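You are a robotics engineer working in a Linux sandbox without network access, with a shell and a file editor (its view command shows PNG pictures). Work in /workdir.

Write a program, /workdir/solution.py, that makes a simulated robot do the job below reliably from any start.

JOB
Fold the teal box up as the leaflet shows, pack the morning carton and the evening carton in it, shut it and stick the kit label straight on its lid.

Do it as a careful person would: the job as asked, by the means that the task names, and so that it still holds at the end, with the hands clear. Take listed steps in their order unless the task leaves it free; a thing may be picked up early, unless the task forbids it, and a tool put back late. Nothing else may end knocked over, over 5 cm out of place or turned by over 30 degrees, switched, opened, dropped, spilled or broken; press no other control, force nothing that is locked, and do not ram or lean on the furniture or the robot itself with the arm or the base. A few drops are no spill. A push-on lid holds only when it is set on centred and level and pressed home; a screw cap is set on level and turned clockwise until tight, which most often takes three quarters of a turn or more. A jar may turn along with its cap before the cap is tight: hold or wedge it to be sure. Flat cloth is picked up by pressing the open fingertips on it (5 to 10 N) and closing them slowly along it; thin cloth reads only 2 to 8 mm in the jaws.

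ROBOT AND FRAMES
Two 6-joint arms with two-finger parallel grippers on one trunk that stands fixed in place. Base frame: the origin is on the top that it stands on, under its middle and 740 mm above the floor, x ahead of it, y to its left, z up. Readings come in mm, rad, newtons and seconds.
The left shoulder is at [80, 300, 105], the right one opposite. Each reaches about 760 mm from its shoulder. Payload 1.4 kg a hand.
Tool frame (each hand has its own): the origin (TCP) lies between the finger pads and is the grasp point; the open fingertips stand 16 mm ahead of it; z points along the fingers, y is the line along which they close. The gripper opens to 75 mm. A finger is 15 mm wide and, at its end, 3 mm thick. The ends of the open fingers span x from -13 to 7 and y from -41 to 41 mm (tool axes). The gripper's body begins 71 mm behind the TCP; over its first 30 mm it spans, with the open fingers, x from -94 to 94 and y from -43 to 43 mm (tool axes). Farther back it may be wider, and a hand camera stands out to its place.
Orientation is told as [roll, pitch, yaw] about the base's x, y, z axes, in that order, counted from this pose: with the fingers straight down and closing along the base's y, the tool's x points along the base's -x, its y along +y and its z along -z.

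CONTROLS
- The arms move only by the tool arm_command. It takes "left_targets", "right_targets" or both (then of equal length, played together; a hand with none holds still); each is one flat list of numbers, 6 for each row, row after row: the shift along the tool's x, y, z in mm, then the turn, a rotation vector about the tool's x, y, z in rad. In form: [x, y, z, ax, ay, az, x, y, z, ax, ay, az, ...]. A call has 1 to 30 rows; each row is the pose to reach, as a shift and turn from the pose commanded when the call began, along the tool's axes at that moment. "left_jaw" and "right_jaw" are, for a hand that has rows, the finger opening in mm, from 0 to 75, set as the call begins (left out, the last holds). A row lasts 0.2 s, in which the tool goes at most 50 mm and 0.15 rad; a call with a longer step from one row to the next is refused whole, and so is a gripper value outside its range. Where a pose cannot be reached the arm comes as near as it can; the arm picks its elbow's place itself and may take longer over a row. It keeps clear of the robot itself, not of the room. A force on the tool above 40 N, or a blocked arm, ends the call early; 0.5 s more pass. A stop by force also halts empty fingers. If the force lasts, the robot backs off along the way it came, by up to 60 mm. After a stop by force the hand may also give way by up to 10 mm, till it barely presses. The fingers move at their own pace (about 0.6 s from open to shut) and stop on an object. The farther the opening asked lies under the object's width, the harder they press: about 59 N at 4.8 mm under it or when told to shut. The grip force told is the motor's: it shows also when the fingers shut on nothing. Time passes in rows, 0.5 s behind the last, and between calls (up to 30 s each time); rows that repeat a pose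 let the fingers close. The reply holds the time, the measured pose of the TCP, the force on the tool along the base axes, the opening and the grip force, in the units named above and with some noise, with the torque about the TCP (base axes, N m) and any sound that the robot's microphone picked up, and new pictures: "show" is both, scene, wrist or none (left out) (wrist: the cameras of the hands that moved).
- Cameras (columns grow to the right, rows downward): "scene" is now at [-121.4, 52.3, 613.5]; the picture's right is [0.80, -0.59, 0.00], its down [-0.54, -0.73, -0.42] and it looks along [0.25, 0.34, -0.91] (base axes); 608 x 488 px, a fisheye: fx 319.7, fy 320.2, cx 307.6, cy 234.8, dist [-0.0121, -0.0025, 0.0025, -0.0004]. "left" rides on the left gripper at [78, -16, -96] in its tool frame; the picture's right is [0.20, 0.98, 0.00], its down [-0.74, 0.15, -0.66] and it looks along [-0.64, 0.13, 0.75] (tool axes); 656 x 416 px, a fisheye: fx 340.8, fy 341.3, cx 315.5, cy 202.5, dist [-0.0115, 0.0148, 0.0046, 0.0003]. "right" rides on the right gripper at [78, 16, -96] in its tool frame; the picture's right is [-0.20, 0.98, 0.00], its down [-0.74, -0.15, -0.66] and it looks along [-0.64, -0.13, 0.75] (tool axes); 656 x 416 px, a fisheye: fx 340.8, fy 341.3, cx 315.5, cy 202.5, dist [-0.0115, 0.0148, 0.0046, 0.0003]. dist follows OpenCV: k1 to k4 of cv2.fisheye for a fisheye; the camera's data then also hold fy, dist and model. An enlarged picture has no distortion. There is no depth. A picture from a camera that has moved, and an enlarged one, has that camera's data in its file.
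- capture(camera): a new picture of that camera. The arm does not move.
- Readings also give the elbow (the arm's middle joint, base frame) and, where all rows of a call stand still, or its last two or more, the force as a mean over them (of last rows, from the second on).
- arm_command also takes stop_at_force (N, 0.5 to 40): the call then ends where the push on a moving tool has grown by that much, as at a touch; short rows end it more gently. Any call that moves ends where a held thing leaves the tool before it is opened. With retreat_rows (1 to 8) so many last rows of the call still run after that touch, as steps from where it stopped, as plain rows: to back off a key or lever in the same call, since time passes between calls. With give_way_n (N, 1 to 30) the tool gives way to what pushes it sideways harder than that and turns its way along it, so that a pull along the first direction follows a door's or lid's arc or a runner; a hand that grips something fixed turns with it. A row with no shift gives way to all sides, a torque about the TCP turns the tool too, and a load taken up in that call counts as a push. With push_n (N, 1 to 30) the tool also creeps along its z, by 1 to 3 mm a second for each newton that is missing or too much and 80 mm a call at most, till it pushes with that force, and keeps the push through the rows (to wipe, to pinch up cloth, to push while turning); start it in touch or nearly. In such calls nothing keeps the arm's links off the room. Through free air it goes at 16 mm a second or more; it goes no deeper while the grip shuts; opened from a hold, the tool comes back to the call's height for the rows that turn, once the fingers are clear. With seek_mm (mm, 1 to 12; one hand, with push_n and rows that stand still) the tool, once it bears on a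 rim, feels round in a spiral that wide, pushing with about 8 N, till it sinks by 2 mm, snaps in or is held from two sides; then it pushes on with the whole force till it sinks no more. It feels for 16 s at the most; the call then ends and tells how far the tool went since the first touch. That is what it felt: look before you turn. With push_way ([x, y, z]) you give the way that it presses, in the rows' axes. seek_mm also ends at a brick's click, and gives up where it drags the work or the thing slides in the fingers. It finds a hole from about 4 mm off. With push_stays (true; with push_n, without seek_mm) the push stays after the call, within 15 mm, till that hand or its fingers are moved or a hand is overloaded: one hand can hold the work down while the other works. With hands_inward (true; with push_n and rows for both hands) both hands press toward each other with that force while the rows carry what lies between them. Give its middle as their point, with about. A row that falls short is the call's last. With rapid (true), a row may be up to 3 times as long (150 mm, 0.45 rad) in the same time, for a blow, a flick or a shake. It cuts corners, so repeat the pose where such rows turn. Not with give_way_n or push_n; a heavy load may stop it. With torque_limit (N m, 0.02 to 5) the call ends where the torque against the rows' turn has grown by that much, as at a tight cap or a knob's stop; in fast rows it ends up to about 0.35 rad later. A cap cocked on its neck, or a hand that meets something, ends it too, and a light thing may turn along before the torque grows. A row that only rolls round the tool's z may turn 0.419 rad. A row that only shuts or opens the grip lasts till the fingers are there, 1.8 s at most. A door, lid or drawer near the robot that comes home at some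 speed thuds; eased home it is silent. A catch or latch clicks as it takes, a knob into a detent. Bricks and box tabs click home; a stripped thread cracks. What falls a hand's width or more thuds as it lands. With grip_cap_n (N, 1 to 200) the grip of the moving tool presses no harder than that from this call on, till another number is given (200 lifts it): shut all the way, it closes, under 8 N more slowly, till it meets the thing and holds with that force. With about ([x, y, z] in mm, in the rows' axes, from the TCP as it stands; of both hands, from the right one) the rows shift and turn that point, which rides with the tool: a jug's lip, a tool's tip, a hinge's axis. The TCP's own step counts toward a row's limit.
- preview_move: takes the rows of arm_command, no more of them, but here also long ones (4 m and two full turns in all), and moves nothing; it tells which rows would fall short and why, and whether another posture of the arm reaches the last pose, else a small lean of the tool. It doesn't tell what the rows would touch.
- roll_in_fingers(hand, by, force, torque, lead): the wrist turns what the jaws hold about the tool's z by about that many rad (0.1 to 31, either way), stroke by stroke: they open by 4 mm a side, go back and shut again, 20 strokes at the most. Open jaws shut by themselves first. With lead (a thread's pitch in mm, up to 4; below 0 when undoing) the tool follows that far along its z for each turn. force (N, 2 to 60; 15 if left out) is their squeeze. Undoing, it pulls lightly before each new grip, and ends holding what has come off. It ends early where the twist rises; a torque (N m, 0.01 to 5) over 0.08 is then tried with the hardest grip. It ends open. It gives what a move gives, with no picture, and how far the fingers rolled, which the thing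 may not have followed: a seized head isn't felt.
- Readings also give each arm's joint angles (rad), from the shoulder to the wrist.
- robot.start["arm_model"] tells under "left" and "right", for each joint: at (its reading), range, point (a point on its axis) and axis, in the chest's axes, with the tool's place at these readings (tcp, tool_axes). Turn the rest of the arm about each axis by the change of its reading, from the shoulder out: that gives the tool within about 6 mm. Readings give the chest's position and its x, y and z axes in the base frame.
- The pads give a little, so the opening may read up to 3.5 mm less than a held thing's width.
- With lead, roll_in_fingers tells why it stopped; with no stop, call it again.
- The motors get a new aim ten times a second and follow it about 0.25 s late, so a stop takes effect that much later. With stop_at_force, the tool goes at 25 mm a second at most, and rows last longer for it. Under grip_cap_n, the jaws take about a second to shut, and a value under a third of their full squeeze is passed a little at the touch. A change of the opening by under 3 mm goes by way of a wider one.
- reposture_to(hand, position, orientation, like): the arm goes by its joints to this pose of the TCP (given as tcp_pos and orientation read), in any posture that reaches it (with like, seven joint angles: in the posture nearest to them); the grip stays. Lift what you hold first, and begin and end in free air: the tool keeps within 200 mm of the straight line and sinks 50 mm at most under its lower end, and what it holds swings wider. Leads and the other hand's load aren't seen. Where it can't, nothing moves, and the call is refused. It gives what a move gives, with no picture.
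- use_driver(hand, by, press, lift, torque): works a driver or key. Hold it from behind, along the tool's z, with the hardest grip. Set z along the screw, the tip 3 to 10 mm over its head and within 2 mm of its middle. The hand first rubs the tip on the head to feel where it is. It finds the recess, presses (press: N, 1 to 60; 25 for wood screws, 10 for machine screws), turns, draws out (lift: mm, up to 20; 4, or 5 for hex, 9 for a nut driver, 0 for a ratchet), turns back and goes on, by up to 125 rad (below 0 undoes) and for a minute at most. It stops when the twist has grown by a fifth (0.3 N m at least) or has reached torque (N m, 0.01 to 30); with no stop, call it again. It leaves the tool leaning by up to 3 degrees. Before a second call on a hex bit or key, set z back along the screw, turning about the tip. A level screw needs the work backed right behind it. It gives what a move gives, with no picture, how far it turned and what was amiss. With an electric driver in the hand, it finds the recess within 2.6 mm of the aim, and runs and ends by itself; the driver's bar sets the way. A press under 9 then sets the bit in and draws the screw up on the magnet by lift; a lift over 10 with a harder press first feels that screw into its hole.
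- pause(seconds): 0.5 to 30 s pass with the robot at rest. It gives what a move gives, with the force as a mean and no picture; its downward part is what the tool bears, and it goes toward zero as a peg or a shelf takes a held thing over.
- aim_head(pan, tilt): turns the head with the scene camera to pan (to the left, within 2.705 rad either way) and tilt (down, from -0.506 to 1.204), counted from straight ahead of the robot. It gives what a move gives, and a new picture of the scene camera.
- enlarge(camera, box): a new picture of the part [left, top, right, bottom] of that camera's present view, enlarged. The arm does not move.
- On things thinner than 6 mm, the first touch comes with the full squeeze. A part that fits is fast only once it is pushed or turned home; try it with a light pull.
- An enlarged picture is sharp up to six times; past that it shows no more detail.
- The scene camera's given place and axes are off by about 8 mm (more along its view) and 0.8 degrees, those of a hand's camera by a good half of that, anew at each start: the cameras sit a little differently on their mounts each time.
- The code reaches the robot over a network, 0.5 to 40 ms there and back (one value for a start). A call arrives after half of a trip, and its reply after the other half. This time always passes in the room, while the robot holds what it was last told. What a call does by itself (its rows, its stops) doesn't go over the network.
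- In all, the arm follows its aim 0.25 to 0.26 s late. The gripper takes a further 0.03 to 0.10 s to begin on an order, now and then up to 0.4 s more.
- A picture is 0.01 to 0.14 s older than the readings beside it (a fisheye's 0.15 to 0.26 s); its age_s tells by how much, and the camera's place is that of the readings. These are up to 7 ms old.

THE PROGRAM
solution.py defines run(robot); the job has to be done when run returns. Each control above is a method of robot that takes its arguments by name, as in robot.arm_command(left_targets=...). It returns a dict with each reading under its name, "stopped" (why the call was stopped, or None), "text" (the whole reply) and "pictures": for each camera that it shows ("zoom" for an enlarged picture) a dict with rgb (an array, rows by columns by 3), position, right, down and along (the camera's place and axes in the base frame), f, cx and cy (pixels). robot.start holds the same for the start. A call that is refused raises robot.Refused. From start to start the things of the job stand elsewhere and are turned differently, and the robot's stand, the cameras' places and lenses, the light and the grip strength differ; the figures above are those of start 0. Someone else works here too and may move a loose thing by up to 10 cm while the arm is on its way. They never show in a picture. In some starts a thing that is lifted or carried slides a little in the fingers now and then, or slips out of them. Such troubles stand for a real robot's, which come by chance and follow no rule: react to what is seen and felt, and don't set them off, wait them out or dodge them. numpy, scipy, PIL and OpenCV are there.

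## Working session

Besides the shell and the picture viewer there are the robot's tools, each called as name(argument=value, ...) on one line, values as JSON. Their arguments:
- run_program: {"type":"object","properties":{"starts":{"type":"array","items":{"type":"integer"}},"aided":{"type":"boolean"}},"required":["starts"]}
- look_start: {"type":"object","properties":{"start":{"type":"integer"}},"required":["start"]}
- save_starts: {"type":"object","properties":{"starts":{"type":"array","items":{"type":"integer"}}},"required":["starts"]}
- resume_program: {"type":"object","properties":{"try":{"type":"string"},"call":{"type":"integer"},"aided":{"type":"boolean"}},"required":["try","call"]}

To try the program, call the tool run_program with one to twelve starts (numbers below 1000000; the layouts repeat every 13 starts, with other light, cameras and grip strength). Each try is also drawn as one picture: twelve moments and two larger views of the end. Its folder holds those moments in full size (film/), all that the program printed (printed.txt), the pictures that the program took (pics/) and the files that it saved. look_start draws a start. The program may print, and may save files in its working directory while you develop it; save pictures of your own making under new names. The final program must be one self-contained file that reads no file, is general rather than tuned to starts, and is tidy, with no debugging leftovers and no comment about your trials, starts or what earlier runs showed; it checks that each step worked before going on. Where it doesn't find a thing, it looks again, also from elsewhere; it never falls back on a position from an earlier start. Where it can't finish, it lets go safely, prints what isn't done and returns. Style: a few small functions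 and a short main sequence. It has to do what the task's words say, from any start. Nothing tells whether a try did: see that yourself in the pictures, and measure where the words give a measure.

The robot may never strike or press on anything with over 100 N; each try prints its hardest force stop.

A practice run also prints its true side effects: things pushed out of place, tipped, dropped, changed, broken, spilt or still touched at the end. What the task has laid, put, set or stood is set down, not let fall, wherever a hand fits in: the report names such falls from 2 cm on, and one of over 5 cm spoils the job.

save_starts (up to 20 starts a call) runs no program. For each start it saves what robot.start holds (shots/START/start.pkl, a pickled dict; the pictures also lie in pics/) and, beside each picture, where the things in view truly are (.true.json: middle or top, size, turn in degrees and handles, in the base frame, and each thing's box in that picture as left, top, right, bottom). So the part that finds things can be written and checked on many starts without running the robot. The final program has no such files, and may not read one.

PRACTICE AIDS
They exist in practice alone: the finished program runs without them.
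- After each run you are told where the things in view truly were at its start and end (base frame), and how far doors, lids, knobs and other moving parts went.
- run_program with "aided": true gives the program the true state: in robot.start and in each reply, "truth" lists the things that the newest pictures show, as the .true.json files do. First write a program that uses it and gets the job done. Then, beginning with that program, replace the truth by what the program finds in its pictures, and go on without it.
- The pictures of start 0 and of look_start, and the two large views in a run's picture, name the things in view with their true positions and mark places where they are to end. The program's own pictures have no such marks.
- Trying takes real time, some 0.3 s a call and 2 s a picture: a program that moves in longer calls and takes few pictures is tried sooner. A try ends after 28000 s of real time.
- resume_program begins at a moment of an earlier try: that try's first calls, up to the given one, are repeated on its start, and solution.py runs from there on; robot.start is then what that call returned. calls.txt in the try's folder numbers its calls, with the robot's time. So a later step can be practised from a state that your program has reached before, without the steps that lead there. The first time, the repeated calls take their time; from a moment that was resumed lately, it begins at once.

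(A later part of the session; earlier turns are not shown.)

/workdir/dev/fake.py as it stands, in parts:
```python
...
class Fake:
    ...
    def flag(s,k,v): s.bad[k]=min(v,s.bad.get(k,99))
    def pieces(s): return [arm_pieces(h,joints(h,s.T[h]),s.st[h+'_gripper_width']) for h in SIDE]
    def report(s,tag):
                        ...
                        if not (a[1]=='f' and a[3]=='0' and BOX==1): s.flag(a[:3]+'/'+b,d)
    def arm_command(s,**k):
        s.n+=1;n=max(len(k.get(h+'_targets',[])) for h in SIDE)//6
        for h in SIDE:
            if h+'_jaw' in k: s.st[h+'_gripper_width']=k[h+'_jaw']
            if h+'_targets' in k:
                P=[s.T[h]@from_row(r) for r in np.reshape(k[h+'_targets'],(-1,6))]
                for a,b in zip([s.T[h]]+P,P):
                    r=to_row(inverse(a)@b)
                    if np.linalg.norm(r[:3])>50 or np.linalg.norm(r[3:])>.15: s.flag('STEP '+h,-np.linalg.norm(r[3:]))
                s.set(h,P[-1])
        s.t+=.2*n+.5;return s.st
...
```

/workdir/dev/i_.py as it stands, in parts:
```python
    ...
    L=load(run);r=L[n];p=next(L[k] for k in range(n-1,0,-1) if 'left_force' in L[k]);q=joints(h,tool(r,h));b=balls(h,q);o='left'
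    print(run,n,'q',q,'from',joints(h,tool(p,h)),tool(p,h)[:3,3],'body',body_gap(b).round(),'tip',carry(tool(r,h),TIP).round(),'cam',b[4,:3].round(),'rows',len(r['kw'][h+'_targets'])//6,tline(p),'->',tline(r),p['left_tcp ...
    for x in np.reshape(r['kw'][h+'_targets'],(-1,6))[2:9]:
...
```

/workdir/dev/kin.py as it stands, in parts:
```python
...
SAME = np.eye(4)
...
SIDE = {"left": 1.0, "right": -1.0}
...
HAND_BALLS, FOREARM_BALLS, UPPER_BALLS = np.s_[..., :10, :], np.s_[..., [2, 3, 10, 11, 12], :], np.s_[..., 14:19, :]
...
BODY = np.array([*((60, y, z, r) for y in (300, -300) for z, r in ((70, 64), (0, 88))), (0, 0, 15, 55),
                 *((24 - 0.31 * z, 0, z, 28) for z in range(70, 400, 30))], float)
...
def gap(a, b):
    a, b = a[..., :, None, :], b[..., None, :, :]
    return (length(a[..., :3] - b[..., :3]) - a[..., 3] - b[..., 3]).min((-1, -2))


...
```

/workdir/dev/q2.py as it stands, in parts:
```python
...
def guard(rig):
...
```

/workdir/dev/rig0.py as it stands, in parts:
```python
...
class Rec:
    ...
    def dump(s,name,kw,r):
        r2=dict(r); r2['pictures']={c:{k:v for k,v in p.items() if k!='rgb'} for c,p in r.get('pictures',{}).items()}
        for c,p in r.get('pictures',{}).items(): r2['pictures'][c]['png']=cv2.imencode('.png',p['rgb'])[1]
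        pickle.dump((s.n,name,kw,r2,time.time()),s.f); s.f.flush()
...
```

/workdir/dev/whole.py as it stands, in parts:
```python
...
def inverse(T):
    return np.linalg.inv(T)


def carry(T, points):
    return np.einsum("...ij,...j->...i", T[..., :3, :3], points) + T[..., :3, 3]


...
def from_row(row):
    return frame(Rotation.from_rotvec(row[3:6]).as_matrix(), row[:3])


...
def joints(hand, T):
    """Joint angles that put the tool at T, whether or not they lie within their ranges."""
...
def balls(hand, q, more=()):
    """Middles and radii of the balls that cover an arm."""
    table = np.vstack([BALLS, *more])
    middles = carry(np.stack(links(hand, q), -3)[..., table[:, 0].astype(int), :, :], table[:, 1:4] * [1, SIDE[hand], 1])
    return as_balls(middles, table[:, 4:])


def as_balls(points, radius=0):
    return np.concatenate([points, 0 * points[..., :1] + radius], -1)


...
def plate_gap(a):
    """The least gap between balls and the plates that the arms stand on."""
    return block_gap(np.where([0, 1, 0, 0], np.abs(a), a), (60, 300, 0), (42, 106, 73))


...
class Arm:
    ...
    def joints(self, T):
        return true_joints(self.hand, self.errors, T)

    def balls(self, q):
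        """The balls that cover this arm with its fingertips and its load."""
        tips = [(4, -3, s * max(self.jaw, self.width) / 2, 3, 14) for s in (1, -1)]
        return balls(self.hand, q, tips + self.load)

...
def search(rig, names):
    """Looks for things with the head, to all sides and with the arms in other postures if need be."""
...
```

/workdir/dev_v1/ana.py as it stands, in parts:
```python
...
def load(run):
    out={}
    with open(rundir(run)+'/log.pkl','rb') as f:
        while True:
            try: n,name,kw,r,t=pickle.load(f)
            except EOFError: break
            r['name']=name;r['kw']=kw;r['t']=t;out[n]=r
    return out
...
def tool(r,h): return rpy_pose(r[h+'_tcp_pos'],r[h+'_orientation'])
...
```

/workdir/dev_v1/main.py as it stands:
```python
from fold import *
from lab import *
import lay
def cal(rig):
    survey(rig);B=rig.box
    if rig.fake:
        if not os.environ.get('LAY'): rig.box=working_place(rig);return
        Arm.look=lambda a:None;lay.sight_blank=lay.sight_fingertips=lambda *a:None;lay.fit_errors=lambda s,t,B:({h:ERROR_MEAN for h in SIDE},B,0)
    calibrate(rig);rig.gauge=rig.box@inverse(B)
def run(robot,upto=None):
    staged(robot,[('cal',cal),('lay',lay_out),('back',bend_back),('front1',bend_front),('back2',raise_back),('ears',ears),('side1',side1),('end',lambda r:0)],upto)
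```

```bash
cd /workdir/dev; cat > g5_.py <<'E'
from ana import *
import re,os
np.set_printoptions(precision=0,suppress=True,linewidth=200)
out=[]
for d in sorted(glob.glob('/workdir/runs/07[5-8]_*')):
    name=os.path.basename(d);L=load(name.replace('start',''));prev=None
    for n,r in L.items():
        if 'left_tcp_pos' not in r: continue
        if r['name']=='arm_command' and prev:
            for h in SIDE:
                if h+'_targets' not in r['kw']: continue
                t=[l for l in r.get('text','').split('\n') if l.startswith(h) and "robot's body" in l]
                T=tool(r,h);w=r[h+'_gripper_width']
                if abs(abs(T[1,3])-300)<200 and T[0,3]<170 and T[2,3]<130:
                    rows=np.reshape(r['kw'][h+'_targets'],(-1,6));nxt=None
                    if t:
                        k=int(re.search(r'\(row (\d+)',t[0])[1])-1
                        nxt=T@inverse(from_row(rows[k-1]) if k else SAME)@from_row(rows[k])
                    out.append((name[1:].replace('start',''),n,h,T,w,nxt,r['stopped']))
        prev=r
pickle.dump(out,open('/tmp/guard.pkl','wb'))
E
python3 g5_.py; cat > g6_.py <<'E'
from ana import *
np.set_printoptions(precision=0,suppress=True,linewidth=200)
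O=pickle.load(open('/tmp/guard.pkl','rb'));rows=[]
for name,n,h,T,w,nxt,st in O:
    P=np.array([(x,s*(w/2+t),z) for x,t,z in ((6,3,16),(-5,3,16),(-30,7,-11),(7,7,-11),(-50,15,-32),(7,15,-32),(-95,26,-58),(7,26,-58)) for s in (1,-1)])
    A=carry(T,P);A[:,1]=abs(A[:,1]);g=plate_gap(as_balls(A)[:,None]);i=g.argmin()
    own=balls(h,joints(h,T))
    if g[i]<(40 if nxt is not None else 17): rows.append((g[i],f"{name} {n} {'REF' if nxt is not None else 'ok '} w{w:.0f} tcp{T[:3,3]*[1,SIDE[h],1]} near{A[i]} of{P[i]} z{100*T[:3,2]*[1,SIDE[h],1]} x{100*T[:3,0]*[1,SIDE[h],1]} up{gap(own[HAND_BALLS],own[UPPER_BALLS]):.0f} mast{gap(own[:13],BODY[4:]):.0f} {(st or '')[-25:]}"))
for g,s in sorted(rows): print(f'{g:.0f}',s.replace('. ',' ').replace('.]',']').replace('  ',' '))
E
python3 g6_.py
```

```text
-9 77_42 401 ok w75 tcp[ 53 160 70] near[ 47 203 62] of[-5 40 16] z[-13 17 -98] x[ 99 -1 -13] up37 mast27 
-8 77_42 425 REF w75 tcp[ 55 159 73] near[ 58 202 63] of[ 6 40 16] z[-28 16 -95] x[ 96  1 -28] up38 mast57 
-7 77_42 400 REF w75 tcp[ 54 159 73] near[ 48 201 64] of[-5 40 16] z[-13 15 -98] x[ 99 -1 -13] up37 mast30 
-7 77_42 426 ok w75 tcp[ 54 159 70] near[ 56 201 61] of[ 6 40 16] z[-29 18 -94] x[ 96  2 -29] up38 mast54 
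-7 77_45 399 REF w75 tcp[ 135 -189  58] near[ 95 207 55] of[-5 40 16] z[ -9 -58 -81] x[-19 81 -55] up214 mast84 
-7 78_56 412 REF w75 tcp[ 36 161 77] near[ 28 201 62] of[-5 40 16] z[ -2  1 -100] x[-96 -29  2] up22 mast76 
-7 77_42 397 ok w75 tcp[ 54 158 75] near[ 48 201 66] of[-5 40 16] z[-13 15 -98] x[ 99 -1 -13] up38 mast31 
-6 77_42 422 ok w75 tcp[ 54 158 74] near[ 57 200 64] of[ 6 40 16] z[-28 16 -95] x[ 96  1 -28] up39 mast57 
-5 78_56 404 REF w75 tcp[ 22 163 32] near[ 23 213 68] of[ 7 -52 -32] z[-33  6 -94] x[ 90 34 -29] up26 mast31 
-5 77_45 400 ok w75 tcp[ 137 -189  58] near[ 97 207 55] of[-5 40 16] z[ -9 -56 -82] x[-19 82 -54] up215 mast88 
-4 76_30 414 REF w75 tcp[ 10 -226  82] near[ 40 198 66] of[ 6 40 16] z[ 21 -20 -96] x[ 81 -51 28] up233 mast-6 
-4 77_42 389 ok w75 tcp[ 48 155 70] near[ 46 198 59] of[ 6 -40 16] z[ 17 15 -97] x[-99  5 -17] up40 mast59 
-2 76_30 401 REF w75 tcp[ 10 -224  83] near[ 41 196 67] of[ 6 40 16] z[ 21 -20 -96] x[ 81 -51 29] up232 mast-6 
-2 77_45 410 REF w75 tcp[ 139 -180  62] near[ 99 196 57] of[-5 40 16] z[-11 -41 -91] x[-18 91 -38] up201 mast101 
-2 77_45 411 REF w75 tcp[ 139 -180  62] near[ 99 196 56] of[-5 40 16] z[-11 -41 -91] x[-18 91 -38] up201 mast101 
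-2 77_45 412 REF w75 tcp[ 139 -180  62] near[ 99 196 56] of[-5 40 16] z[-11 -40 -91] x[-17 91 -38] up201 mast101 
-1 77_42 388 REF w75 tcp[ 49 153 72] near[ 47 195 60] of[ 6 -40 16] z[ 16 12 -98] x[-99  5 -16] up40 mast64 
-1 77_45 396 ok w75 tcp[ 137 -178  65] near[ 97 195 61] of[-5 40 16] z[ -9 -52 -85] x[-18 85 -50] up217 mast90 
-1 77_45 435 REF w75 tcp[ 139 -178  67] near[101 195 53] of[-5 40 16] z[ 12 -51 -85] x[ -5 85 -52] up215 mast81 
-1 77_45 436 REF w75 tcp[ 138 -178  67] near[100 195 53] of[-5 40 16] z[ 12 -51 -85] x[ -5 85 -52] up215 mast81 
-1 77_45 431 ok w75 tcp[ 138 -178  67] near[100 195 53] of[-5 40 16] z[ 12 -51 -85] x[ -5 85 -52] up215 mast80 
-1 77_45 434 REF w75 tcp[ 138 -178  67] near[100 195 53] of[-5 40 16] z[ 12 -51 -85] x[ -5 85 -52] up215 mast81 
-1 77_45 407 ok w75 tcp[ 142 -180  66] near[101 195 60] of[-5 40 16] z[-11 -39 -91] x[-17 91 -37] up196 mast105 
-1 76_30 388 REF w75 tcp[ 12 -222  71] near[ 43 195 56] of[ 6 40 16] z[ 22 -18 -96] x[ 80 -53 28] up233 mast-6 
-1 76_30 427 REF w75 tcp[ 12 -222  82] near[ 43 195 67] of[ 6 40 16] z[ 21 -19 -96] x[ 80 -53 28] up232 mast-4 
-0 77_42 385 ok w75 tcp[ 49 152 73] near[ 47 194 61] of[ 6 -40 16] z[ 16 11 -98] x[-99  5 -16] up41 mast64 
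0 76_30 385 ok w75 tcp[ 14 -222  88] near[ 44 194 73] of[ 6 40 16] z[ 22 -19 -96] x[ 81 -51 29] up231 mast-4 
0 77_42 413 REF w75 tcp[ 49 152 74] near[ 49 194 61] of[ 6 -40 16] z[ 31  9 -95] x[-95  7 -30] up41 mast37 
0 77_42 414 ok w75 tcp[ 49 152 74] near[ 49 194 61] of[ 6 -40 16] z[ 31  9 -95] x[-95  7 -30] up41 mast37 
0 77_42 412 REF w75 tcp[ 49 152 74] near[ 50 194 61] of[ 6 -40 16] z[ 31  9 -95] x[-95  7 -30] up41 mast38 
0 77_45 419 ok w75 tcp[ 136 -168  64] near[102 194 54] of[-5 40 16] z[ 15 -49 -86] x[-32 80 -51] up212 mast58 
1 76_30 389 ok w75 tcp[ 14 -221  81] near[ 45 193 66] of[ 6 40 16] z[ 22 -18 -96] x[ 81 -52 28] up231 mast-4 
1 77_42 409 ok w75 tcp[ 49 151 74] near[ 50 193 61] of[ 6 -40 16] z[ 31  9 -95] x[-95  6 -30] up42 mast38 
1 76_30 398 ok w75 tcp[ 10 -221  89] near[ 41 193 73] of[ 6 40 16] z[ 20 -19 -96] x[ 82 -51 27] up231 mast-4 
1 76_29 393 ok w75 tcp[ 47 -151  83] near[ 53 193 73] of[ -5 -40 16] z[-13 -16 -98] x[-99 -5 14] up220 mast83 
1 78_56 382 REF w75 tcp[ 15 164 52] near[ 30 211 74] of[-30 44 -11] z[ 10 20 -97] x[-95 -26 -15] up22 mast38 
1 77_42 421 ok w75 tcp[ 76 151 81] near[ 70 193 70] of[ 6 40 16] z[-27  8 -96] x[ 94 21 -25] up47 mast65 
2 76_29 126 ok w0 tcp[100 180 22] near[ 94 192 12] of[ 6 3 16] z[-38 40 -83] x[-35 77 53] up21 mast80 
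2 77_45 424 REF w75 tcp[ 138 -168  53] near[104 195 42] of[-5 40 16] z[ 18 -50 -85] x[-32 79 -53] up209 mast53 
2 76_30 428 ok w75 tcp[ 10 -219  86] near[ 41 192 71] of[ 6 40 16] z[ 21 -19 -96] x[ 81 -51 28] up231 mast-5 
2 77_42 396 ok w75 tcp[ 72 150 82] near[ 68 192 70] of[ 6 40 16] z[-14  8 -99] x[ 97 21 -12] up47 mast50 
3 76_30 411 ok w75 tcp[ 12 -220  86] near[ 41 191 70] of[ 6 40 16] z[ 21 -18 -96] x[ 82 -51 27] up231 mast-4 
3 77_45 423 REF w75 tcp[ 138 -168  52] near[105 195 42] of[-5 40 16] z[ 18 -50 -85] x[-32 78 -53] up209 mast53 
3 77_45 422 REF w75 tcp[ 138 -168  53] near[105 195 42] of[-5 40 16] z[ 18 -50 -85] x[-32 78 -53] up209 mast53 
4 76_36 50 ok w75 tcp[113 180 99] near[ 80 198 77] of[-5 40 16] z[ 20  1 -98] x[54 84 11] up34 mast65 
4 76_30 424 ok w75 tcp[ 12 -218  88] near[ 43 190 73] of[ 6 40 16] z[ 21 -18 -96] x[ 81 -51 27] up230 mast-3 
4 78_58 431 ok w75 tcp[ 132 -151  23] near[ 86 190 74] of[-50 52 -32] z[ 0 -39 -92] x[-12 92 -38] up213 mast63 
4 76_29 127 ok w0 tcp[103 177 62] near[ 97 190 51] of[ 6 3 16] z[-38 39 -84] x[-35 78 52] up18 mast94 
4 76_30 402 ok w75 tcp[ 13 -218  76] near[ 43 190 61] of[ 6 40 16] z[ 21 -17 -96] x[ 81 -52 27] up231 mast-5 
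4 76_32 157 ok w0 tcp[107 176 30] near[103 190 20] of[ 6 -3 16] z[-32 51 -80] x[-16 80 58] up22 mast63 
4 76_34 170 ok w0 tcp[105 179 21] near[ 99 190  9] of[ 6 3 16] z[-49 28 -83] x[61 78 -9] up49 mast72 
4 76_32 152 ok w0 tcp[ 77 -152  27] near[ 99 190 70] of[-50 15 -32] z[-49 -35 -80] x[ 13 88 -46] up216 mast75 
5 76_29 397 ok w75 tcp[ 48 -147  79] near[ 43 189 70] of[ 6 -40 16] z[-13 -14 -98] x[-99 -6 14] up220 mast82 
5 76_29 404 ok w75 tcp[ 60 -147  79] near[ 58 189 69] of[ 6 -40 16] z[ 2 -13 -99] x[-100  -7  -1] up220 mast83 
5 76_30 415 ok w75 tcp[ 12 -217  73] near[ 43 189 59] of[ 6 40 16] z[ 21 -16 -96] x[ 81 -52 27] up231 mast-6 
5 76_29 421 ok w75 tcp[ 61 -146  80] near[ 58 189 70] of[ 6 -40 16] z[ 2 -13 -99] x[-100  -8  -1] up219 mast83 
6 76_34 171 ok w0 tcp[107 177 61] near[101 188 49] of[ 6 3 16] z[-49 27 -83] x[ 61 78 -11] up54 mast93 
6 78_55 417 ok w75 tcp[ 47 147 72] near[ 45 188 55] of[ 6 -40 16] z[ 15  1 -99] x[-99  4 -15] up38 mast72 e is now the measured one
6 78_58 432 ok w43 tcp[ 130 -150  16] near[100 188 67] of[-50 37 -32] z[ -0 -38 -93] x[-12 92 -38] up212 mast59 
6 78_55 414 ok w75 tcp[ 47 147 72] near[ 45 188 55] of[ 6 -40 16] z[ 15  1 -99] x[-99  4 -15] up38 mast72 
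6 78_56 393 REF w75 tcp[ 14 163 62] near[ 30 212 79] of[-30 44 -11] z[ -5 15 -99] x[-96 -29  1] up18 mast67 
6 76_32 158 ok w0 tcp[109 175 68] near[106 189 58] of[ 6 -3 16] z[-31 50 -81] x[-17 81 57] up24 mast78 
7 78_60 283 ok w50 tcp[ 139 -176  53] near[109 203 72] of[-30 -32 -11] z[ 6 -32 -94] x[ -8 94 -33] up195 mast92 
7 75_10 50 ok w75 tcp[112 186 103] near[ 79 203 80] of[-5 41 16] z[ 20  1 -98] x[51 85 11] up29 mast69 
8 78_56 401 ok w75 tcp[ 22 160 73] near[ 10 201 62] of[ 6 -40 16] z[-33  4 -94] x[ 90 32 -30] up37 mast39 
8 76_29 407 REF w75 tcp[ 61 -144  66] near[ 58 186 55] of[ 6 -40 16] z[ 2 -12 -99] x[-100  -6  -1] up219 mast80 
8 76_29 396 REF w75 tcp[ 45 -144  68] near[ 40 186 58] of[ 6 -40 16] z[-13 -13 -98] x[-99 -6 14] up218 mast77 
8 78_55 418 ok w75 tcp[ 46 145 70] near[ 44 186 55] of[ 6 -40 16] z[ 15  2 -99] x[-99  4 -15] up40 mast69 
8 76_34 392 ok w50 tcp[ 128 -168  58] near[103 186 47] of[ -5 -28 16] z[ 13 -56 -82] x[-13 81 -58] up204 mast55 
8 76_29 432 ok w75 tcp[ 59 -144  75] near[ 56 186 64] of[ 6 -40 16] z[ 1 -12 -99] x[-100  -7  -1] up219 mast80 
8 76_29 418 REF w75 tcp[ 60 -143  58] near[ 55 186 74] of[ 7 -44 -11] z[ 2 -12 -99] x[-100  -6  -1] up218 mast77 
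8 78_56 379 ok w75 tcp[ 15 160 74] near[ 10 202 66] of[-5 40 16] z[ 10 18 -98] x[-95 -26 -14] up33 mast44 
8 76_26 374 ok w75 tcp[ 89 137 24] near[ 77 186 59] of[ 7 52 -32] z[-33 -5 -94] x[ 78 56 -30] up48 mast56 
8 76_29 428 ok w75 tcp[ 62 -143  72] near[ 59 186 61] of[ 6 -40 16] z[ 2 -12 -99] x[-100  -7  -2] up219 mast81 
9 76_29 431 REF w75 tcp[ 60 -143  65] near[ 57 185 54] of[ 6 -40 16] z[ 2 -12 -99] x[-100  -6  -2] up219 mast79 
9 76_28 219 ok w0 tcp[ 99 184 81] near[101 185 64] of[ 6 -3 16] z[ 27 -26 -93] x[-73 58 -37] up9 mast142 
9 76_29 415 ok w75 tcp[ 60 -143  77] near[ 58 185 66] of[ 6 -40 16] z[ 2 -13 -99] x[-100  -7  -1] up219 mast80 
9 78_56 383 ok w75 tcp[ 14 160 71] near[ 9 202 63] of[-5 40 16] z[ 10 19 -98] x[-96 -26 -14] up33 mast41 
9 78_56 405 ok w75 tcp[ 20 160 71] near[ 9 201 60] of[ 6 -40 16] z[-34  5 -94] x[ 90 31 -31] up36 mast38 
10 76_29 419 REF w75 tcp[ 60 -141  58] near[ 55 184 74] of[ 7 -44 -11] z[ 2 -11 -99] x[-100  -6  -1] up218 mast76 
10 76_29 420 REF w75 tcp[ 60 -141  59] near[ 55 184 75] of[ 7 -44 -11] z[ 2 -11 -99] x[-100  -6  -1] up218 mast76 
10 76_37 390 ok w44 tcp[ -7 -159  32] near[ 30 190 82] of[-50 -37 -32] z[ 13 -33 -93] x[-10 93 -34] up216 mast6 
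10 78_56 390 ok w75 tcp[ 16 160 74] near[ 8 202 64] of[-5 40 16] z[ -5 14 -99] x[-96 -29  1] up25 mast63 
10 76_29 408 ok w75 tcp[ 60 -141  71] near[ 58 184 60] of[ 6 -40 16] z[ 2 -11 -99] x[-100  -7  -2] up219 mast79 
10 78_55 433 REF w75 tcp[ 54 143 75] near[ 48 184 60] of[ 6 -40 16] z[  0  1 -100] x[-100  1  -0] up42 mast82 
10 75_3 428 ok w75 tcp[ 63 -140  78] near[ 66 184 70] of[ 6 -40 16] z[-24 -22 -95] x[-92 -27 29] up210 mast81 
11 78_55 425 REF w75 tcp[ 52 143 75] near[ 49 183 58] of[ 6 -40 16] z[ 15 -0 -99] x[-99  1 -15] up41 mast79 
11 76_38 396 ok w75 tcp[133 144 22] near[112 189 58] of[ 7 52 -32] z[ -7  5 -100] x[83 56 -3] up55 mast63 
11 78_55 429 REF w75 tcp[ 50 143 75] near[ 49 183 58] of[ 6 -40 16] z[ 30 -1 -95] x[-95  1 -30] up41 mast49 
11 76_34 369 ok w50 tcp[ 127 -202 102] near[100 211 84] of[ 6 -28 16] z[ 13 -52 -85] x[-15 83 -53] up223 mast86 
11 75_3 431 ok w75 tcp[ 60 -138  27] near[ 78 183 66] of[ 7 -52 -32] z[-24 -21 -95] x[-92 -27 29] up204 mast61 
11 75_12 407 ok w75 tcp[133 142 22] near[112 188 58] of[ 7 52 -32] z[ -7  5 -100] x[83 56 -3] up57 mast63 
12 78_56 394 ok w75 tcp[ 14 161 71] near[ 6 203 62] of[-5 40 16] z[ -6 16 -99] x[-96 -28  1] up24 mast64 
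12 78_52 426 ok w75 tcp[ 87 135 23] near[ 71 182 60] of[ 7 52 -32] z[-20  3 -98] x[ 81 56 -15] up54 mast40 
12 76_34 192 ok w0 tcp[ 88 -170  67] near[ 87 182 54] of[ 6 3 16] z[-40 -49 -78] x[ 91 -24 -32] up196 mast62 
12 78_51 135 REF w0 tcp[ 71 170 57] near[ 67 182 45] of[ 6 -3 16] z[-24 32 -92] x[32 92 23] up25 mast44 
13 75_6 221 ok w0 tcp[117 174 25] near[108 183 13] of[ 6 3 16] z[-27 29 -92] x[-24 90 35] up16 mast83 
13 76_34 191 ok w0 tcp[ 87 -169  28] near[ 86 181 15] of[ 6 3 16] z[-40 -49 -78] x[ 91 -25 -32] up191 mast54 
13 75_6 222 ok w0 tcp[118 174 65] near[110 183 53] of[ 6 3 16] z[-28 28 -92] x[-24 91 35] up17 mast102 
14 75_6 220 ok w0 tcp[ 97 169 64] near[ 94 180 51] of[ 6 -3 16] z[-28 29 -92] x[-25 90 36] up15 mast85 
14 76_30 382 ok w75 tcp[ 14 -164  84] near[ 4 206 75] of[ 6 -40 16] z[ -4 -16 -99] x[ 93 -36  2] up223 mast16 
14 78_53 136 ok w0 tcp[114 170 21] near[106 180 10] of[ 6 3 16] z[-37 29 -88] x[11 96 27] up36 mast67 
14 78_60 260 ok w50 tcp[ 139 -195 101] near[112 201 83] of[ 6 -28 16] z[ 9 -52 -85] x[ -7 85 -53] up221 mast98 
14 76_28 215 ok w0 tcp[104 158 55] near[100 183 82] of[ 7 -15 -32] z[ 26 -27 -93] x[-73 58 -37] up16 mast119 
14 78_51 17 ok w75 tcp[112 130 59] near[ 92 183 82] of[ 7 52 -32] z[ 32 -6 -95] x[-94 -10 -31] up47 mast69 
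15 75_9 204 ok w0 tcp[113 168 22] near[105 180 12] of[ 6 3 16] z[-29 47 -83] x[-9 85 51] up30 mast57 
15 76_37 389 ok w75 tcp[ -7 -159  34] near[ 45 188 86] of[-50 -52 -32] z[ 14 -33 -93] x[-10 93 -34] up215 mast6 
15 78_53 135 ok w0 tcp[ 78 169 60] near[ 76 179 46] of[ 6 -3 16] z[-37 28 -89] x[ 9 96 27] up18 mast59 
15 76_35 90 ok w75 tcp[110 169 110] near[ 99 206 88] of[ 6 -40 16] z[ -7 -18 -98] x[-99 -10  9] up37 mast138 
15 76_26 375 ok w44 tcp[ 90 134 22] near[ 88 181 81] of[ 7 48 -58] z[-33 -6 -94] x[ 78 55 -30] up51 mast54 
15 78_60 223 ok w0 tcp[ 93 169 59] near[ 86 179 46] of[ 6 3 16] z[-38 17 -91] x[39 92 1] up43 mast75 
15 77_48 90 ok w75 tcp[112 161 110] near[101 198 88] of[ 6 -40 16] z[ -7 -17 -98] x[-99 -8  8] up45 mast133 
15 76_29 20 ok w75 tcp[112 149 104] near[106 189 87] of[ 6 40 16] z[-35 -6 -94] x[-93 16 34] up68 mast145 
16 75_4 93 ok w0 tcp[ -2 -186  63] near[ 8 182 73] of[ 7 -7 -11] z[ -8 -12 -99] x[ 90 -43 -2] up227 mast7 
16 76_34 365 ok w60 tcp[ 141 -196 108] near[114 205 83] of[ 6 -33 16] z[ 31 -48 -82] x[ -5 85 -52] up219 mast87 
16 78_60 124 ok w0 tcp[ 83 -168  32] near[104 178 61] of[ 7 -15 -32] z[-53 -21 -82] x[-66 -51 56] up215 mast102 
16 75_7 131 ok w0 tcp[101 166 69] near[ 94 178 58] of[ 6 3 16] z[-54 35 -77] x[-15 86 50] up24 mast89 
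16 78_51 562 ok w75 tcp[138 136 23] near[112 190 85] of[ 7 64 -58] z[ -7  5 -100] x[83 56 -3] up64 mast63 
17 78_53 137 ok w0 tcp[116 168 61] near[108 178 49] of[ 6 3 16] z[-36 29 -89] x[11 96 26] up38 mast86 
17 75_7 376 ok w75 tcp[ 30 112 26] near[ 45 179 79] of[ 7 -64 -58] z[ -5  -6 -100] x[-95 30  3] up63 mast42 
17 76_32 156 ok w0 tcp[ 66 163 68] near[ 62 177 58] of[ 6 -3 16] z[-33 49 -80] x[-21 79 57] up28 mast46 
17 76_34 249 ok w0 tcp[ 90 -165  66] near[ 89 177 53] of[ 6 3 16] z[-42 -48 -77] x[ 91 -28 -32] up195 mast60 
27 76_35 294 REF w3 tcp[121 141 50] near[119 189 93] of[ 7 -27 -58] z[ 32 -44 -84] x[-59 60 -54] up-2 mast118 
32 76_28 284 REF w3 tcp[117 130 57] near[119 180 97] of[ 7 -28 -58] z[ 28 -51 -82] x[-57 60 -56] up0 mast113 
34 78_52 666 REF w50 tcp[ 73 466 124] near[ 76 419 105] of[ 7 -40 -32] z[-20 86 -47] x[-98 -21  3] up8 mast204 
35 75_2 300 REF w3 tcp[124 130 55] near[124 180 96] of[ 7 -28 -58] z[ 29 -49 -82] x[-57 60 -56] up-1 mast116 
```

```bash
cd /workdir/dev; wc -l *.py | tail -40; cat lid.py
```

```text
    11 g_.py
    56 geo.py
    17 h_.py
    10 i_.py
    20 j_.py
    18 k_.py
   233 kin.py
    14 l_.py
    83 lab.py
   171 label.py
   132 lay.py
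    82 lid.py
    12 m_.py
   231 main.py
    14 meet.py
    26 mont.py
    50 n_.py
    12 o_.py
   106 pack.py
     9 path.py
   125 plan.py
    22 q1.py
    40 q2.py
    16 q3.py
    13 r_.py
   311 rig.py
    29 rig0.py
     9 scan.py
   219 see.py
     6 show.py
   151 side.py
    10 t_.py
    10 tf.py
    35 v1.py
    10 v2.py
    16 v3.py
    15 v4.py
  2228 whole.py
    43 why.py
  7637 total
from pack import *

# ---- The lid ----

# The states by which the lid is shut: the angles of back wall and lid, the rear fingertip's distance from the lid's edge,
# the hand's lean to the front, its opening, its push on the lid and its pull toward the hinge.
TUCKING = [(90, 48, 16, -12, OPEN, 2.5, 0), (90, 48, 33, -6, 62, 2.8, 0), (90, 48, 33, 3, 51, 2.8, 0.5), (89, 50, 33, 11, 44, 2.8, 0.5),
           (88, 63, 33, 20, 44, 3.3, 0.5), (88, 75, 33, 16, 44, 3.5, 0.5), (90, 78, 35, 3, 60, 3.5, 0), (88, 86, 36, 0, 60, 4, 0)]
PRESSED = (87, 95, 36, 0, 60, 9, 0)


def fold_wing(arm):
    """The push on a wing draws the back wall upright."""
    def at(angle, shifted=0, force=0):
        lid = panel_frames({**folds, "back": np.interp(angle, [0, 30, 110, 150], [folds["back"], 90, 90, 87])})["lid"]
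        where = carry(lid, (76.6, 156, 1.5) + 41 * ray(X, Z, angle) - 6 * ray(X, Z, angle + 90))
        stance = 52, np.interp(angle, [0, 70], [16, 35]), np.interp(angle, [70, 130], [0, 80])
        return arm.at(where + shifted, stance, TIP, force * lid[:3, :3] @ ray(X, Z, angle + 82))

    take_hold(arm.other, on_side)
    folds = arm.rig.folds
    fold_flap(arm, arm.hand + " wing", at, 2.7, 158)


def fold_tuck(arm):
    """Bends the tuck flap so far alone that it stays springy enough to hold the lid shut."""
    def at(angle, back=0):
        flap = panel_frames({**arm.rig.folds, "tuck": angle})["tuck"] @ shift(0, 210, 1.5) @ turn("x", -np.pi / 2)
        return arm.at((55, 0, 28), (55, 0, 90), (0.5, 0, 16 + back), box=arm.rig.box @ flap)

    take_hold(arm.other, on_side)
    start = arm.rig.folds.get("tuck", 0)
    arm.travel(at(start, 50), jaw=50)
    arm.move(at(start), step=14)
    arm.pinch(30, 1, 6)
    arm.move(*[at(angle) for angle in np.linspace(start, 100, 21)])
    arm.rig.call("pause", seconds=7)
    arm.rig.folds["tuck"] = 57
    arm.move(*[at(angle) for angle in np.linspace(100, 59, 9)])
    arm.will_leave((at(59, 50), 14))


def on_lid(arm, x, y, above=0, force=0, stance=(35, 10, 0)):
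    return arm.at((x, y, LID_TOP + 1.5 + above), stance, TIP, -force * Z)


def hold_rim(arm):
    def at(above, force=0):
        return arm.at((85.5, -12, 62 + above), (45, 10, 0), (3, -2, 16), -force * Z)

    arm.rig.park()
    locate(arm.rig)
    arm.travel(at(30), jaw=1)
    arm.land(at(8), at(0), at(0, 3))
    arm.move(at(0, 13))
    arm.rig.note("rim held", arm)  # dev
    arm.will_leave((at(30), 1))


def astride_lid(arm, back, lid, spot, lean, jaw, push=0, pull=0, shifted=0):
    """The open fingers astride the lid's edge: the rear one bears on the lid, the front one stands before the tuck flap."""
    top = panel_frames({"back": back, "lid": lid})["lid"]
    edge = shift(*arm.mirror * (carry(top, (30, 210 - spot, 0)) + shifted)) @ turn("x", np.radians(lean))
    return arm.at(0 * Z, (38, 0, 90), (5.8, -jaw / 2, 16), box=arm.rig.box @ edge)[0], (arm.rig.box @ top)[:3, :3] @ (0, -pull, push)


def shut_lid(arm):
    """The rear finger leads the lid down, while the front one bends the tuck flap in behind the front wall."""
    hold_rim(arm.other)
    rig, lid = arm.rig, min(arm.rig.folds.get("lid", 0), 85)
    start, half = (rig.folds["back"], lid, 16, 0, OPEN, 1, 0), np.clip(lid + 10, 48, 57)
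    tucking = np.array(TUCKING) + np.outer([1, 1, 1, 1, 0, 0, 0, 0], [0, 1, 0, 1, 0, -0.2, 0]) * (half - 48)
    states = [*np.linspace(start, tucking[0], 4)[1:-1], *tucking] if lid < 70 else []
    arm.travel(astride_lid(arm, *start[:5], shifted=(20, 14, 45)), jaw=OPEN)
    arm.move(astride_lid(arm, *start[:5], shifted=(0, 14, lid / 8)), astride_lid(arm, *start), step=10)
    for state in [*states, PRESSED]:
        arm.move(astride_lid(arm, *state), jaw=None if state[4] == arm.jaw else state[4], step=4)
        arm.will_leave(*[(arm.at(where, (38, 0, 90)), OPEN) for where in (arm.where() + 12 * Z, (90, -20, 190))])
        rig.note(f"lid {np.round(state).astype(int)[1:5]}", arm, point=(5.8, -arm.jaw / 2, 16))  # dev
    rig.call("pause", seconds=8)
    arm.rise(40)
    rig.folds.update(lid=90, tuck=90)
```

```bash
cd /workdir/dev; cat main.py
```

```text
from label import *

# ---- The job ----

# A picture that shows something unforeseen may also leave the reckoning without an answer.
MISHAPS = (Trouble, ValueError, IndexError, cv2.error)


def list_holds(rig):
    """The ways to hold the box, as arm and grip, each with a function that tells how good places of the box are for it."""
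    fronts = [on_front_end] * any(rig.folds.get(ear, 0) < 74 for hand in SIDE for ear in ears(hand)) + [on_front]
    return {(arm, grip): judge(rig, hand, lambda stand_in: take_hold(stand_in, grip)) for hand, arm in rig.arms.items()
            for grip in fronts + [on_side] * int(rig.folds.get(hand + " outer", 0) > 80)}


def slide(arm, grip, merit, goal):
    """Takes hold of the box and slides it to a goal, by way of a place that leaves the arm room."""
    def worst(places):
        return np.min([merit(blend(end, places, share)) for end in (start, goal) for share in (0.35, 0.7)] + [merit(places)], 0)

    take_hold(arm, grip)
    start, held = arm.rig.box, inverse(arm.rig.box) @ arm.goal
    if worst(halfway := blend(start, goal, 0.5)) < 6:
        halfway = best_place(arm.rig, worst, halfway)[1]
    try:
        arm.move(*shift(z=2) @ [start, halfway, goal] @ held, (goal @ held, -8 * Z), step=12)
    finally:
        arm.rig.box = place(*place_of(arm.goal @ inverse(held)))
    arm.rig.note(f"slid {place_of(goal) * [1, 1, 57.3]}", arm)  # dev
    locate(arm.rig)


def move_box(rig, holds, goal, worker):
    """Slides the box to a goal, by preference not with the working hand; if need be the grip is changed on the way."""
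    def liking(first, last):
        midway = max(holds[hold](blend(rig.box, goal, 0.5)) for hold in (first, last))
        room = min(holds[first](rig.box), midway + 12, holds[last](goal), 6)
        return room + 3 * (first == last) + (first[0].grip is first[1]) + (last[0].hand != worker) + (last[1] is on_side) / 2

    first, last = max(itertools.product(holds, holds), key=lambda pair: liking(*pair))
    if first != last:
        slide(*first, holds[first], best_place(rig, all_of(holds[first], holds[last]), goal)[1])
    slide(*last, holds[last], goal)


def is_closing(rig):
    """Whether the lid hangs over the walls, so that they can no longer be gripped."""
    return rig.folds.get("lid", 0) > 12 and rig.folds.get("tuck", 0) > 0


def make_room(rig, merits):
    """The hand with the best merit, if need be after the box has been slid to a better place."""
    score, hand = best((merit(rig.box), hand) for hand, merit in merits.items())
    rig.note(f">> {getattr(__import__('sys')._getframe(1).f_locals.get('step'), '__name__', 'pack')} {hand} {score:.0f}")  # dev
    if score < 8 and rig.folds.get("front", 0) > 30 and not is_closing(rig):
        holds = list_holds(rig)
        better, goal, other = best((*best_place(rig, all_of(merit, any_of(*holds.values())), rig.box), hand) for hand, merit in merits.items())
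        rig.note(f"better {other} {better:.0f} {place_of(goal) * [1, 1, 57.3]}")  # dev
        if better > score + 3:
            move_box(rig, holds, goal, other)
            return other
    return hand


def perform(rig, step, hands, panels, *demands):
    """Takes a step with the hand that has most room for it, and measures the panels that it is to fold."""
    hand = make_room(rig, {hand: all_of(judge(rig, hand, step), *demands) for hand in hands})
    rig.mishaps.append(((step, hand), rig.box))
    step(rig.arms[hand])
    rig.mishaps.pop()
    for arm in (rig.arms[hand], rig.arms[hand].other):
        if not arm.grip:
            arm.park()
    locate(rig, panels)
    rig.save(rig.stage)  # dev


def fold(rig, panel, least, step):
    """Folds a panel unless it stands at an angle already, and once more if it springs back too far."""
    for slack in (0, 4):
        if rig.folds.get(panel, 0) < least - slack:
            perform(rig, step, [hand for hand in SIDE if hand in panel] or SIDE, [panel])
    rig.check(rig.folds[panel] > least - 12, f"the {panel} panel springs back")


def get_bearings(rig):
    survey(rig)
    calibrate(rig)
    survey(rig)
    locate(rig)


def fold_walls(rig):
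    """Before a standing leaflet there is no room to tip the box until its lid is raised all the way."""
    if not rig.folds.get("back"):
        lay_out(rig, [lift_lid, bend_back] + ([] if rig.walls else [bend_front, grip_front]))
        rig.save(rig.stage)  # dev
    fold(rig, "back", 8, lift_lid)
    fold(rig, "back", 35, bend_back)
    if rig.folds.get("front", 0) < 30 and not rig.folds.get("base"):
        if rig.walls and rig.folds["back"] < 60:
            lay_out(rig, [raise_back])
            fold(rig, "back", 60, raise_back)
        lay_out(rig, [bend_front, grip_front])
    fold(rig, "front", 35, bend_front)
    fold(rig, "back", 68, raise_back)


def first_hand(rig):
    """The hand on whose side the box had better be closed first."""
    def worst(hand, other):
        return min(best_place(rig, judge(rig, *task), rig.box)[0]
                   for task in ((hand, raise_side), (hand, close_first_side), (other, close_second_side)))

    return max(itertools.permutations(SIDE), key=lambda hands: worst(*hands))


def ears(hand):
    return [hand + " front ear", hand + " back ear"]


def fold_ears(rig, hand):
    for ear, step in zip(ears(hand), (fold_front_ear, fold_back_ear)):
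        fold(rig, ear, 78, step)


def fold_side(rig, hand, close):
    """The far ears serve to prop the walls, so they are folded first, and anew if they have been splayed."""
    for side in (rig.arms[hand].other.hand, hand):
        if rig.folds.get(side + " outer", 0) < 30:
            fold_ears(rig, side)
    if rig.folds.get(hand + " outer", 0) < 30:
        fold(rig, hand + " outer", 36, raise_side)
    if not rig.arms[hand].clicked or rig.folds[hand + " outer"] < 75:
        perform(rig, close, [hand], [hand + " outer"])
    rig.check(rig.folds[hand + " outer"] > 75, f"the {hand} side springs open")
    rig.folds.update(dict.fromkeys(side_panels(hand) + ears(hand), 90))


def pack_carton(rig, name, height):
    rig.park()
    if name not in rig.things:
        if is_packed(rig, name, height):
            return
        rig.things.update(search(rig, [name]))
    make_room(rig, {hand: suits_carton(arm, rig.things[name], height) for hand, arm in rig.arms.items()})
    rig.park()
    pack(rig, name, height)
    rig.park()
    rig.check(is_packed(rig, name, height), f"the {name} carton is not in the box")


def shut_box(rig):
    """A lid that has come open again is taken up where it stands."""
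    if not is_closing(rig):
        for hand in SIDE:
            fold(rig, hand + " wing", 86, fold_wing)
        if rig.folds.get("tuck", 0) < 40:
            perform(rig, fold_tuck, SIDE, ["lid"])
    perform(rig, shut_lid, SIDE, ["lid"], suits_label(rig))
    if rig.folds["back"] + rig.folds["lid"] < 174:
        rig.folds["tuck"] = 60
        raise Trouble("the lid springs open")


def place_label(rig):
    arm, spot, camera = take_label(rig)
    locate(rig)
    lay_label(arm, spot, camera)
    return arm


def stick_label(rig, arm):
    """Smooths the label down, and tells by how many degrees it lies askew."""
    smooth_label(arm)
    rig.park()
    locate(rig)
    yaw = place_of(inverse(rig.box) @ find_label(rig, rig.box @ LABEL_PLACE)[1])[2]
    return abs(np.degrees(np.arctan(np.tan(yaw))))


def let_go(rig):
    """Gets both hands clear, whatever has just stopped them; a hand whose way back is barred looks for another."""
    for tried in range(5):
        try:
            for arm in rig.arms.values():
                arm.load = []
            return rig.park()
        except Trouble:
            rig.note(f"while letting go: {__import__('sys').exc_info()[1]}")  # dev
            if tried:
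                rig.arms[rig.mover].trail = []


def persist(rig, stage, *arguments, panels=(), tries=4):
    """Does a stage of the job; after a mishap it lets go, looks at the box and at these panels and takes the stage up again."""
    if rig.skip(stage, arguments): return  # dev
    for tried in range(tries):
        try:
            if tried and rig.borders is not None:
                locate(rig, panels)
            return stage(rig, *arguments)
        except MISHAPS:
            rig.failed()  # dev
            let_go(rig)
            if tried == tries - 1:
                raise


def fold_up(rig):
    persist(rig, get_bearings)
    persist(rig, fold_walls, panels=["base", "back", "front"], tries=8)
    first, second = first_hand(rig)
    first, second = rig.__dict__.setdefault("order", (first, second))  # dev
    for hand, close in ((first, close_first_side), (second, close_second_side)):
        persist(rig, fold_side, hand, close, panels=side_panels(hand), tries=8)


def run(robot):
    rig, undone = Rig(robot), ["folding the box up", "packing the cartons", "shutting the box", "sticking the label on"]
    try:
        fold_up(rig)
        del undone[0]
        persist(rig, pack_carton, "morning", CARD)
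        persist(rig, pack_carton, "evening", CARD + TOPS["morning"])
        del undone[0]
        persist(rig, shut_box, panels=["lid", "left wing", "right wing"], tries=6)
        del undone[0]
        rig.check(persist(rig, stick_label, persist(rig, place_label)) < 6, "the label sticks askew")
    except MISHAPS as mishap:
        print(f"Stopped: {mishap}. Not done: {', '.join(undone)}.")
```

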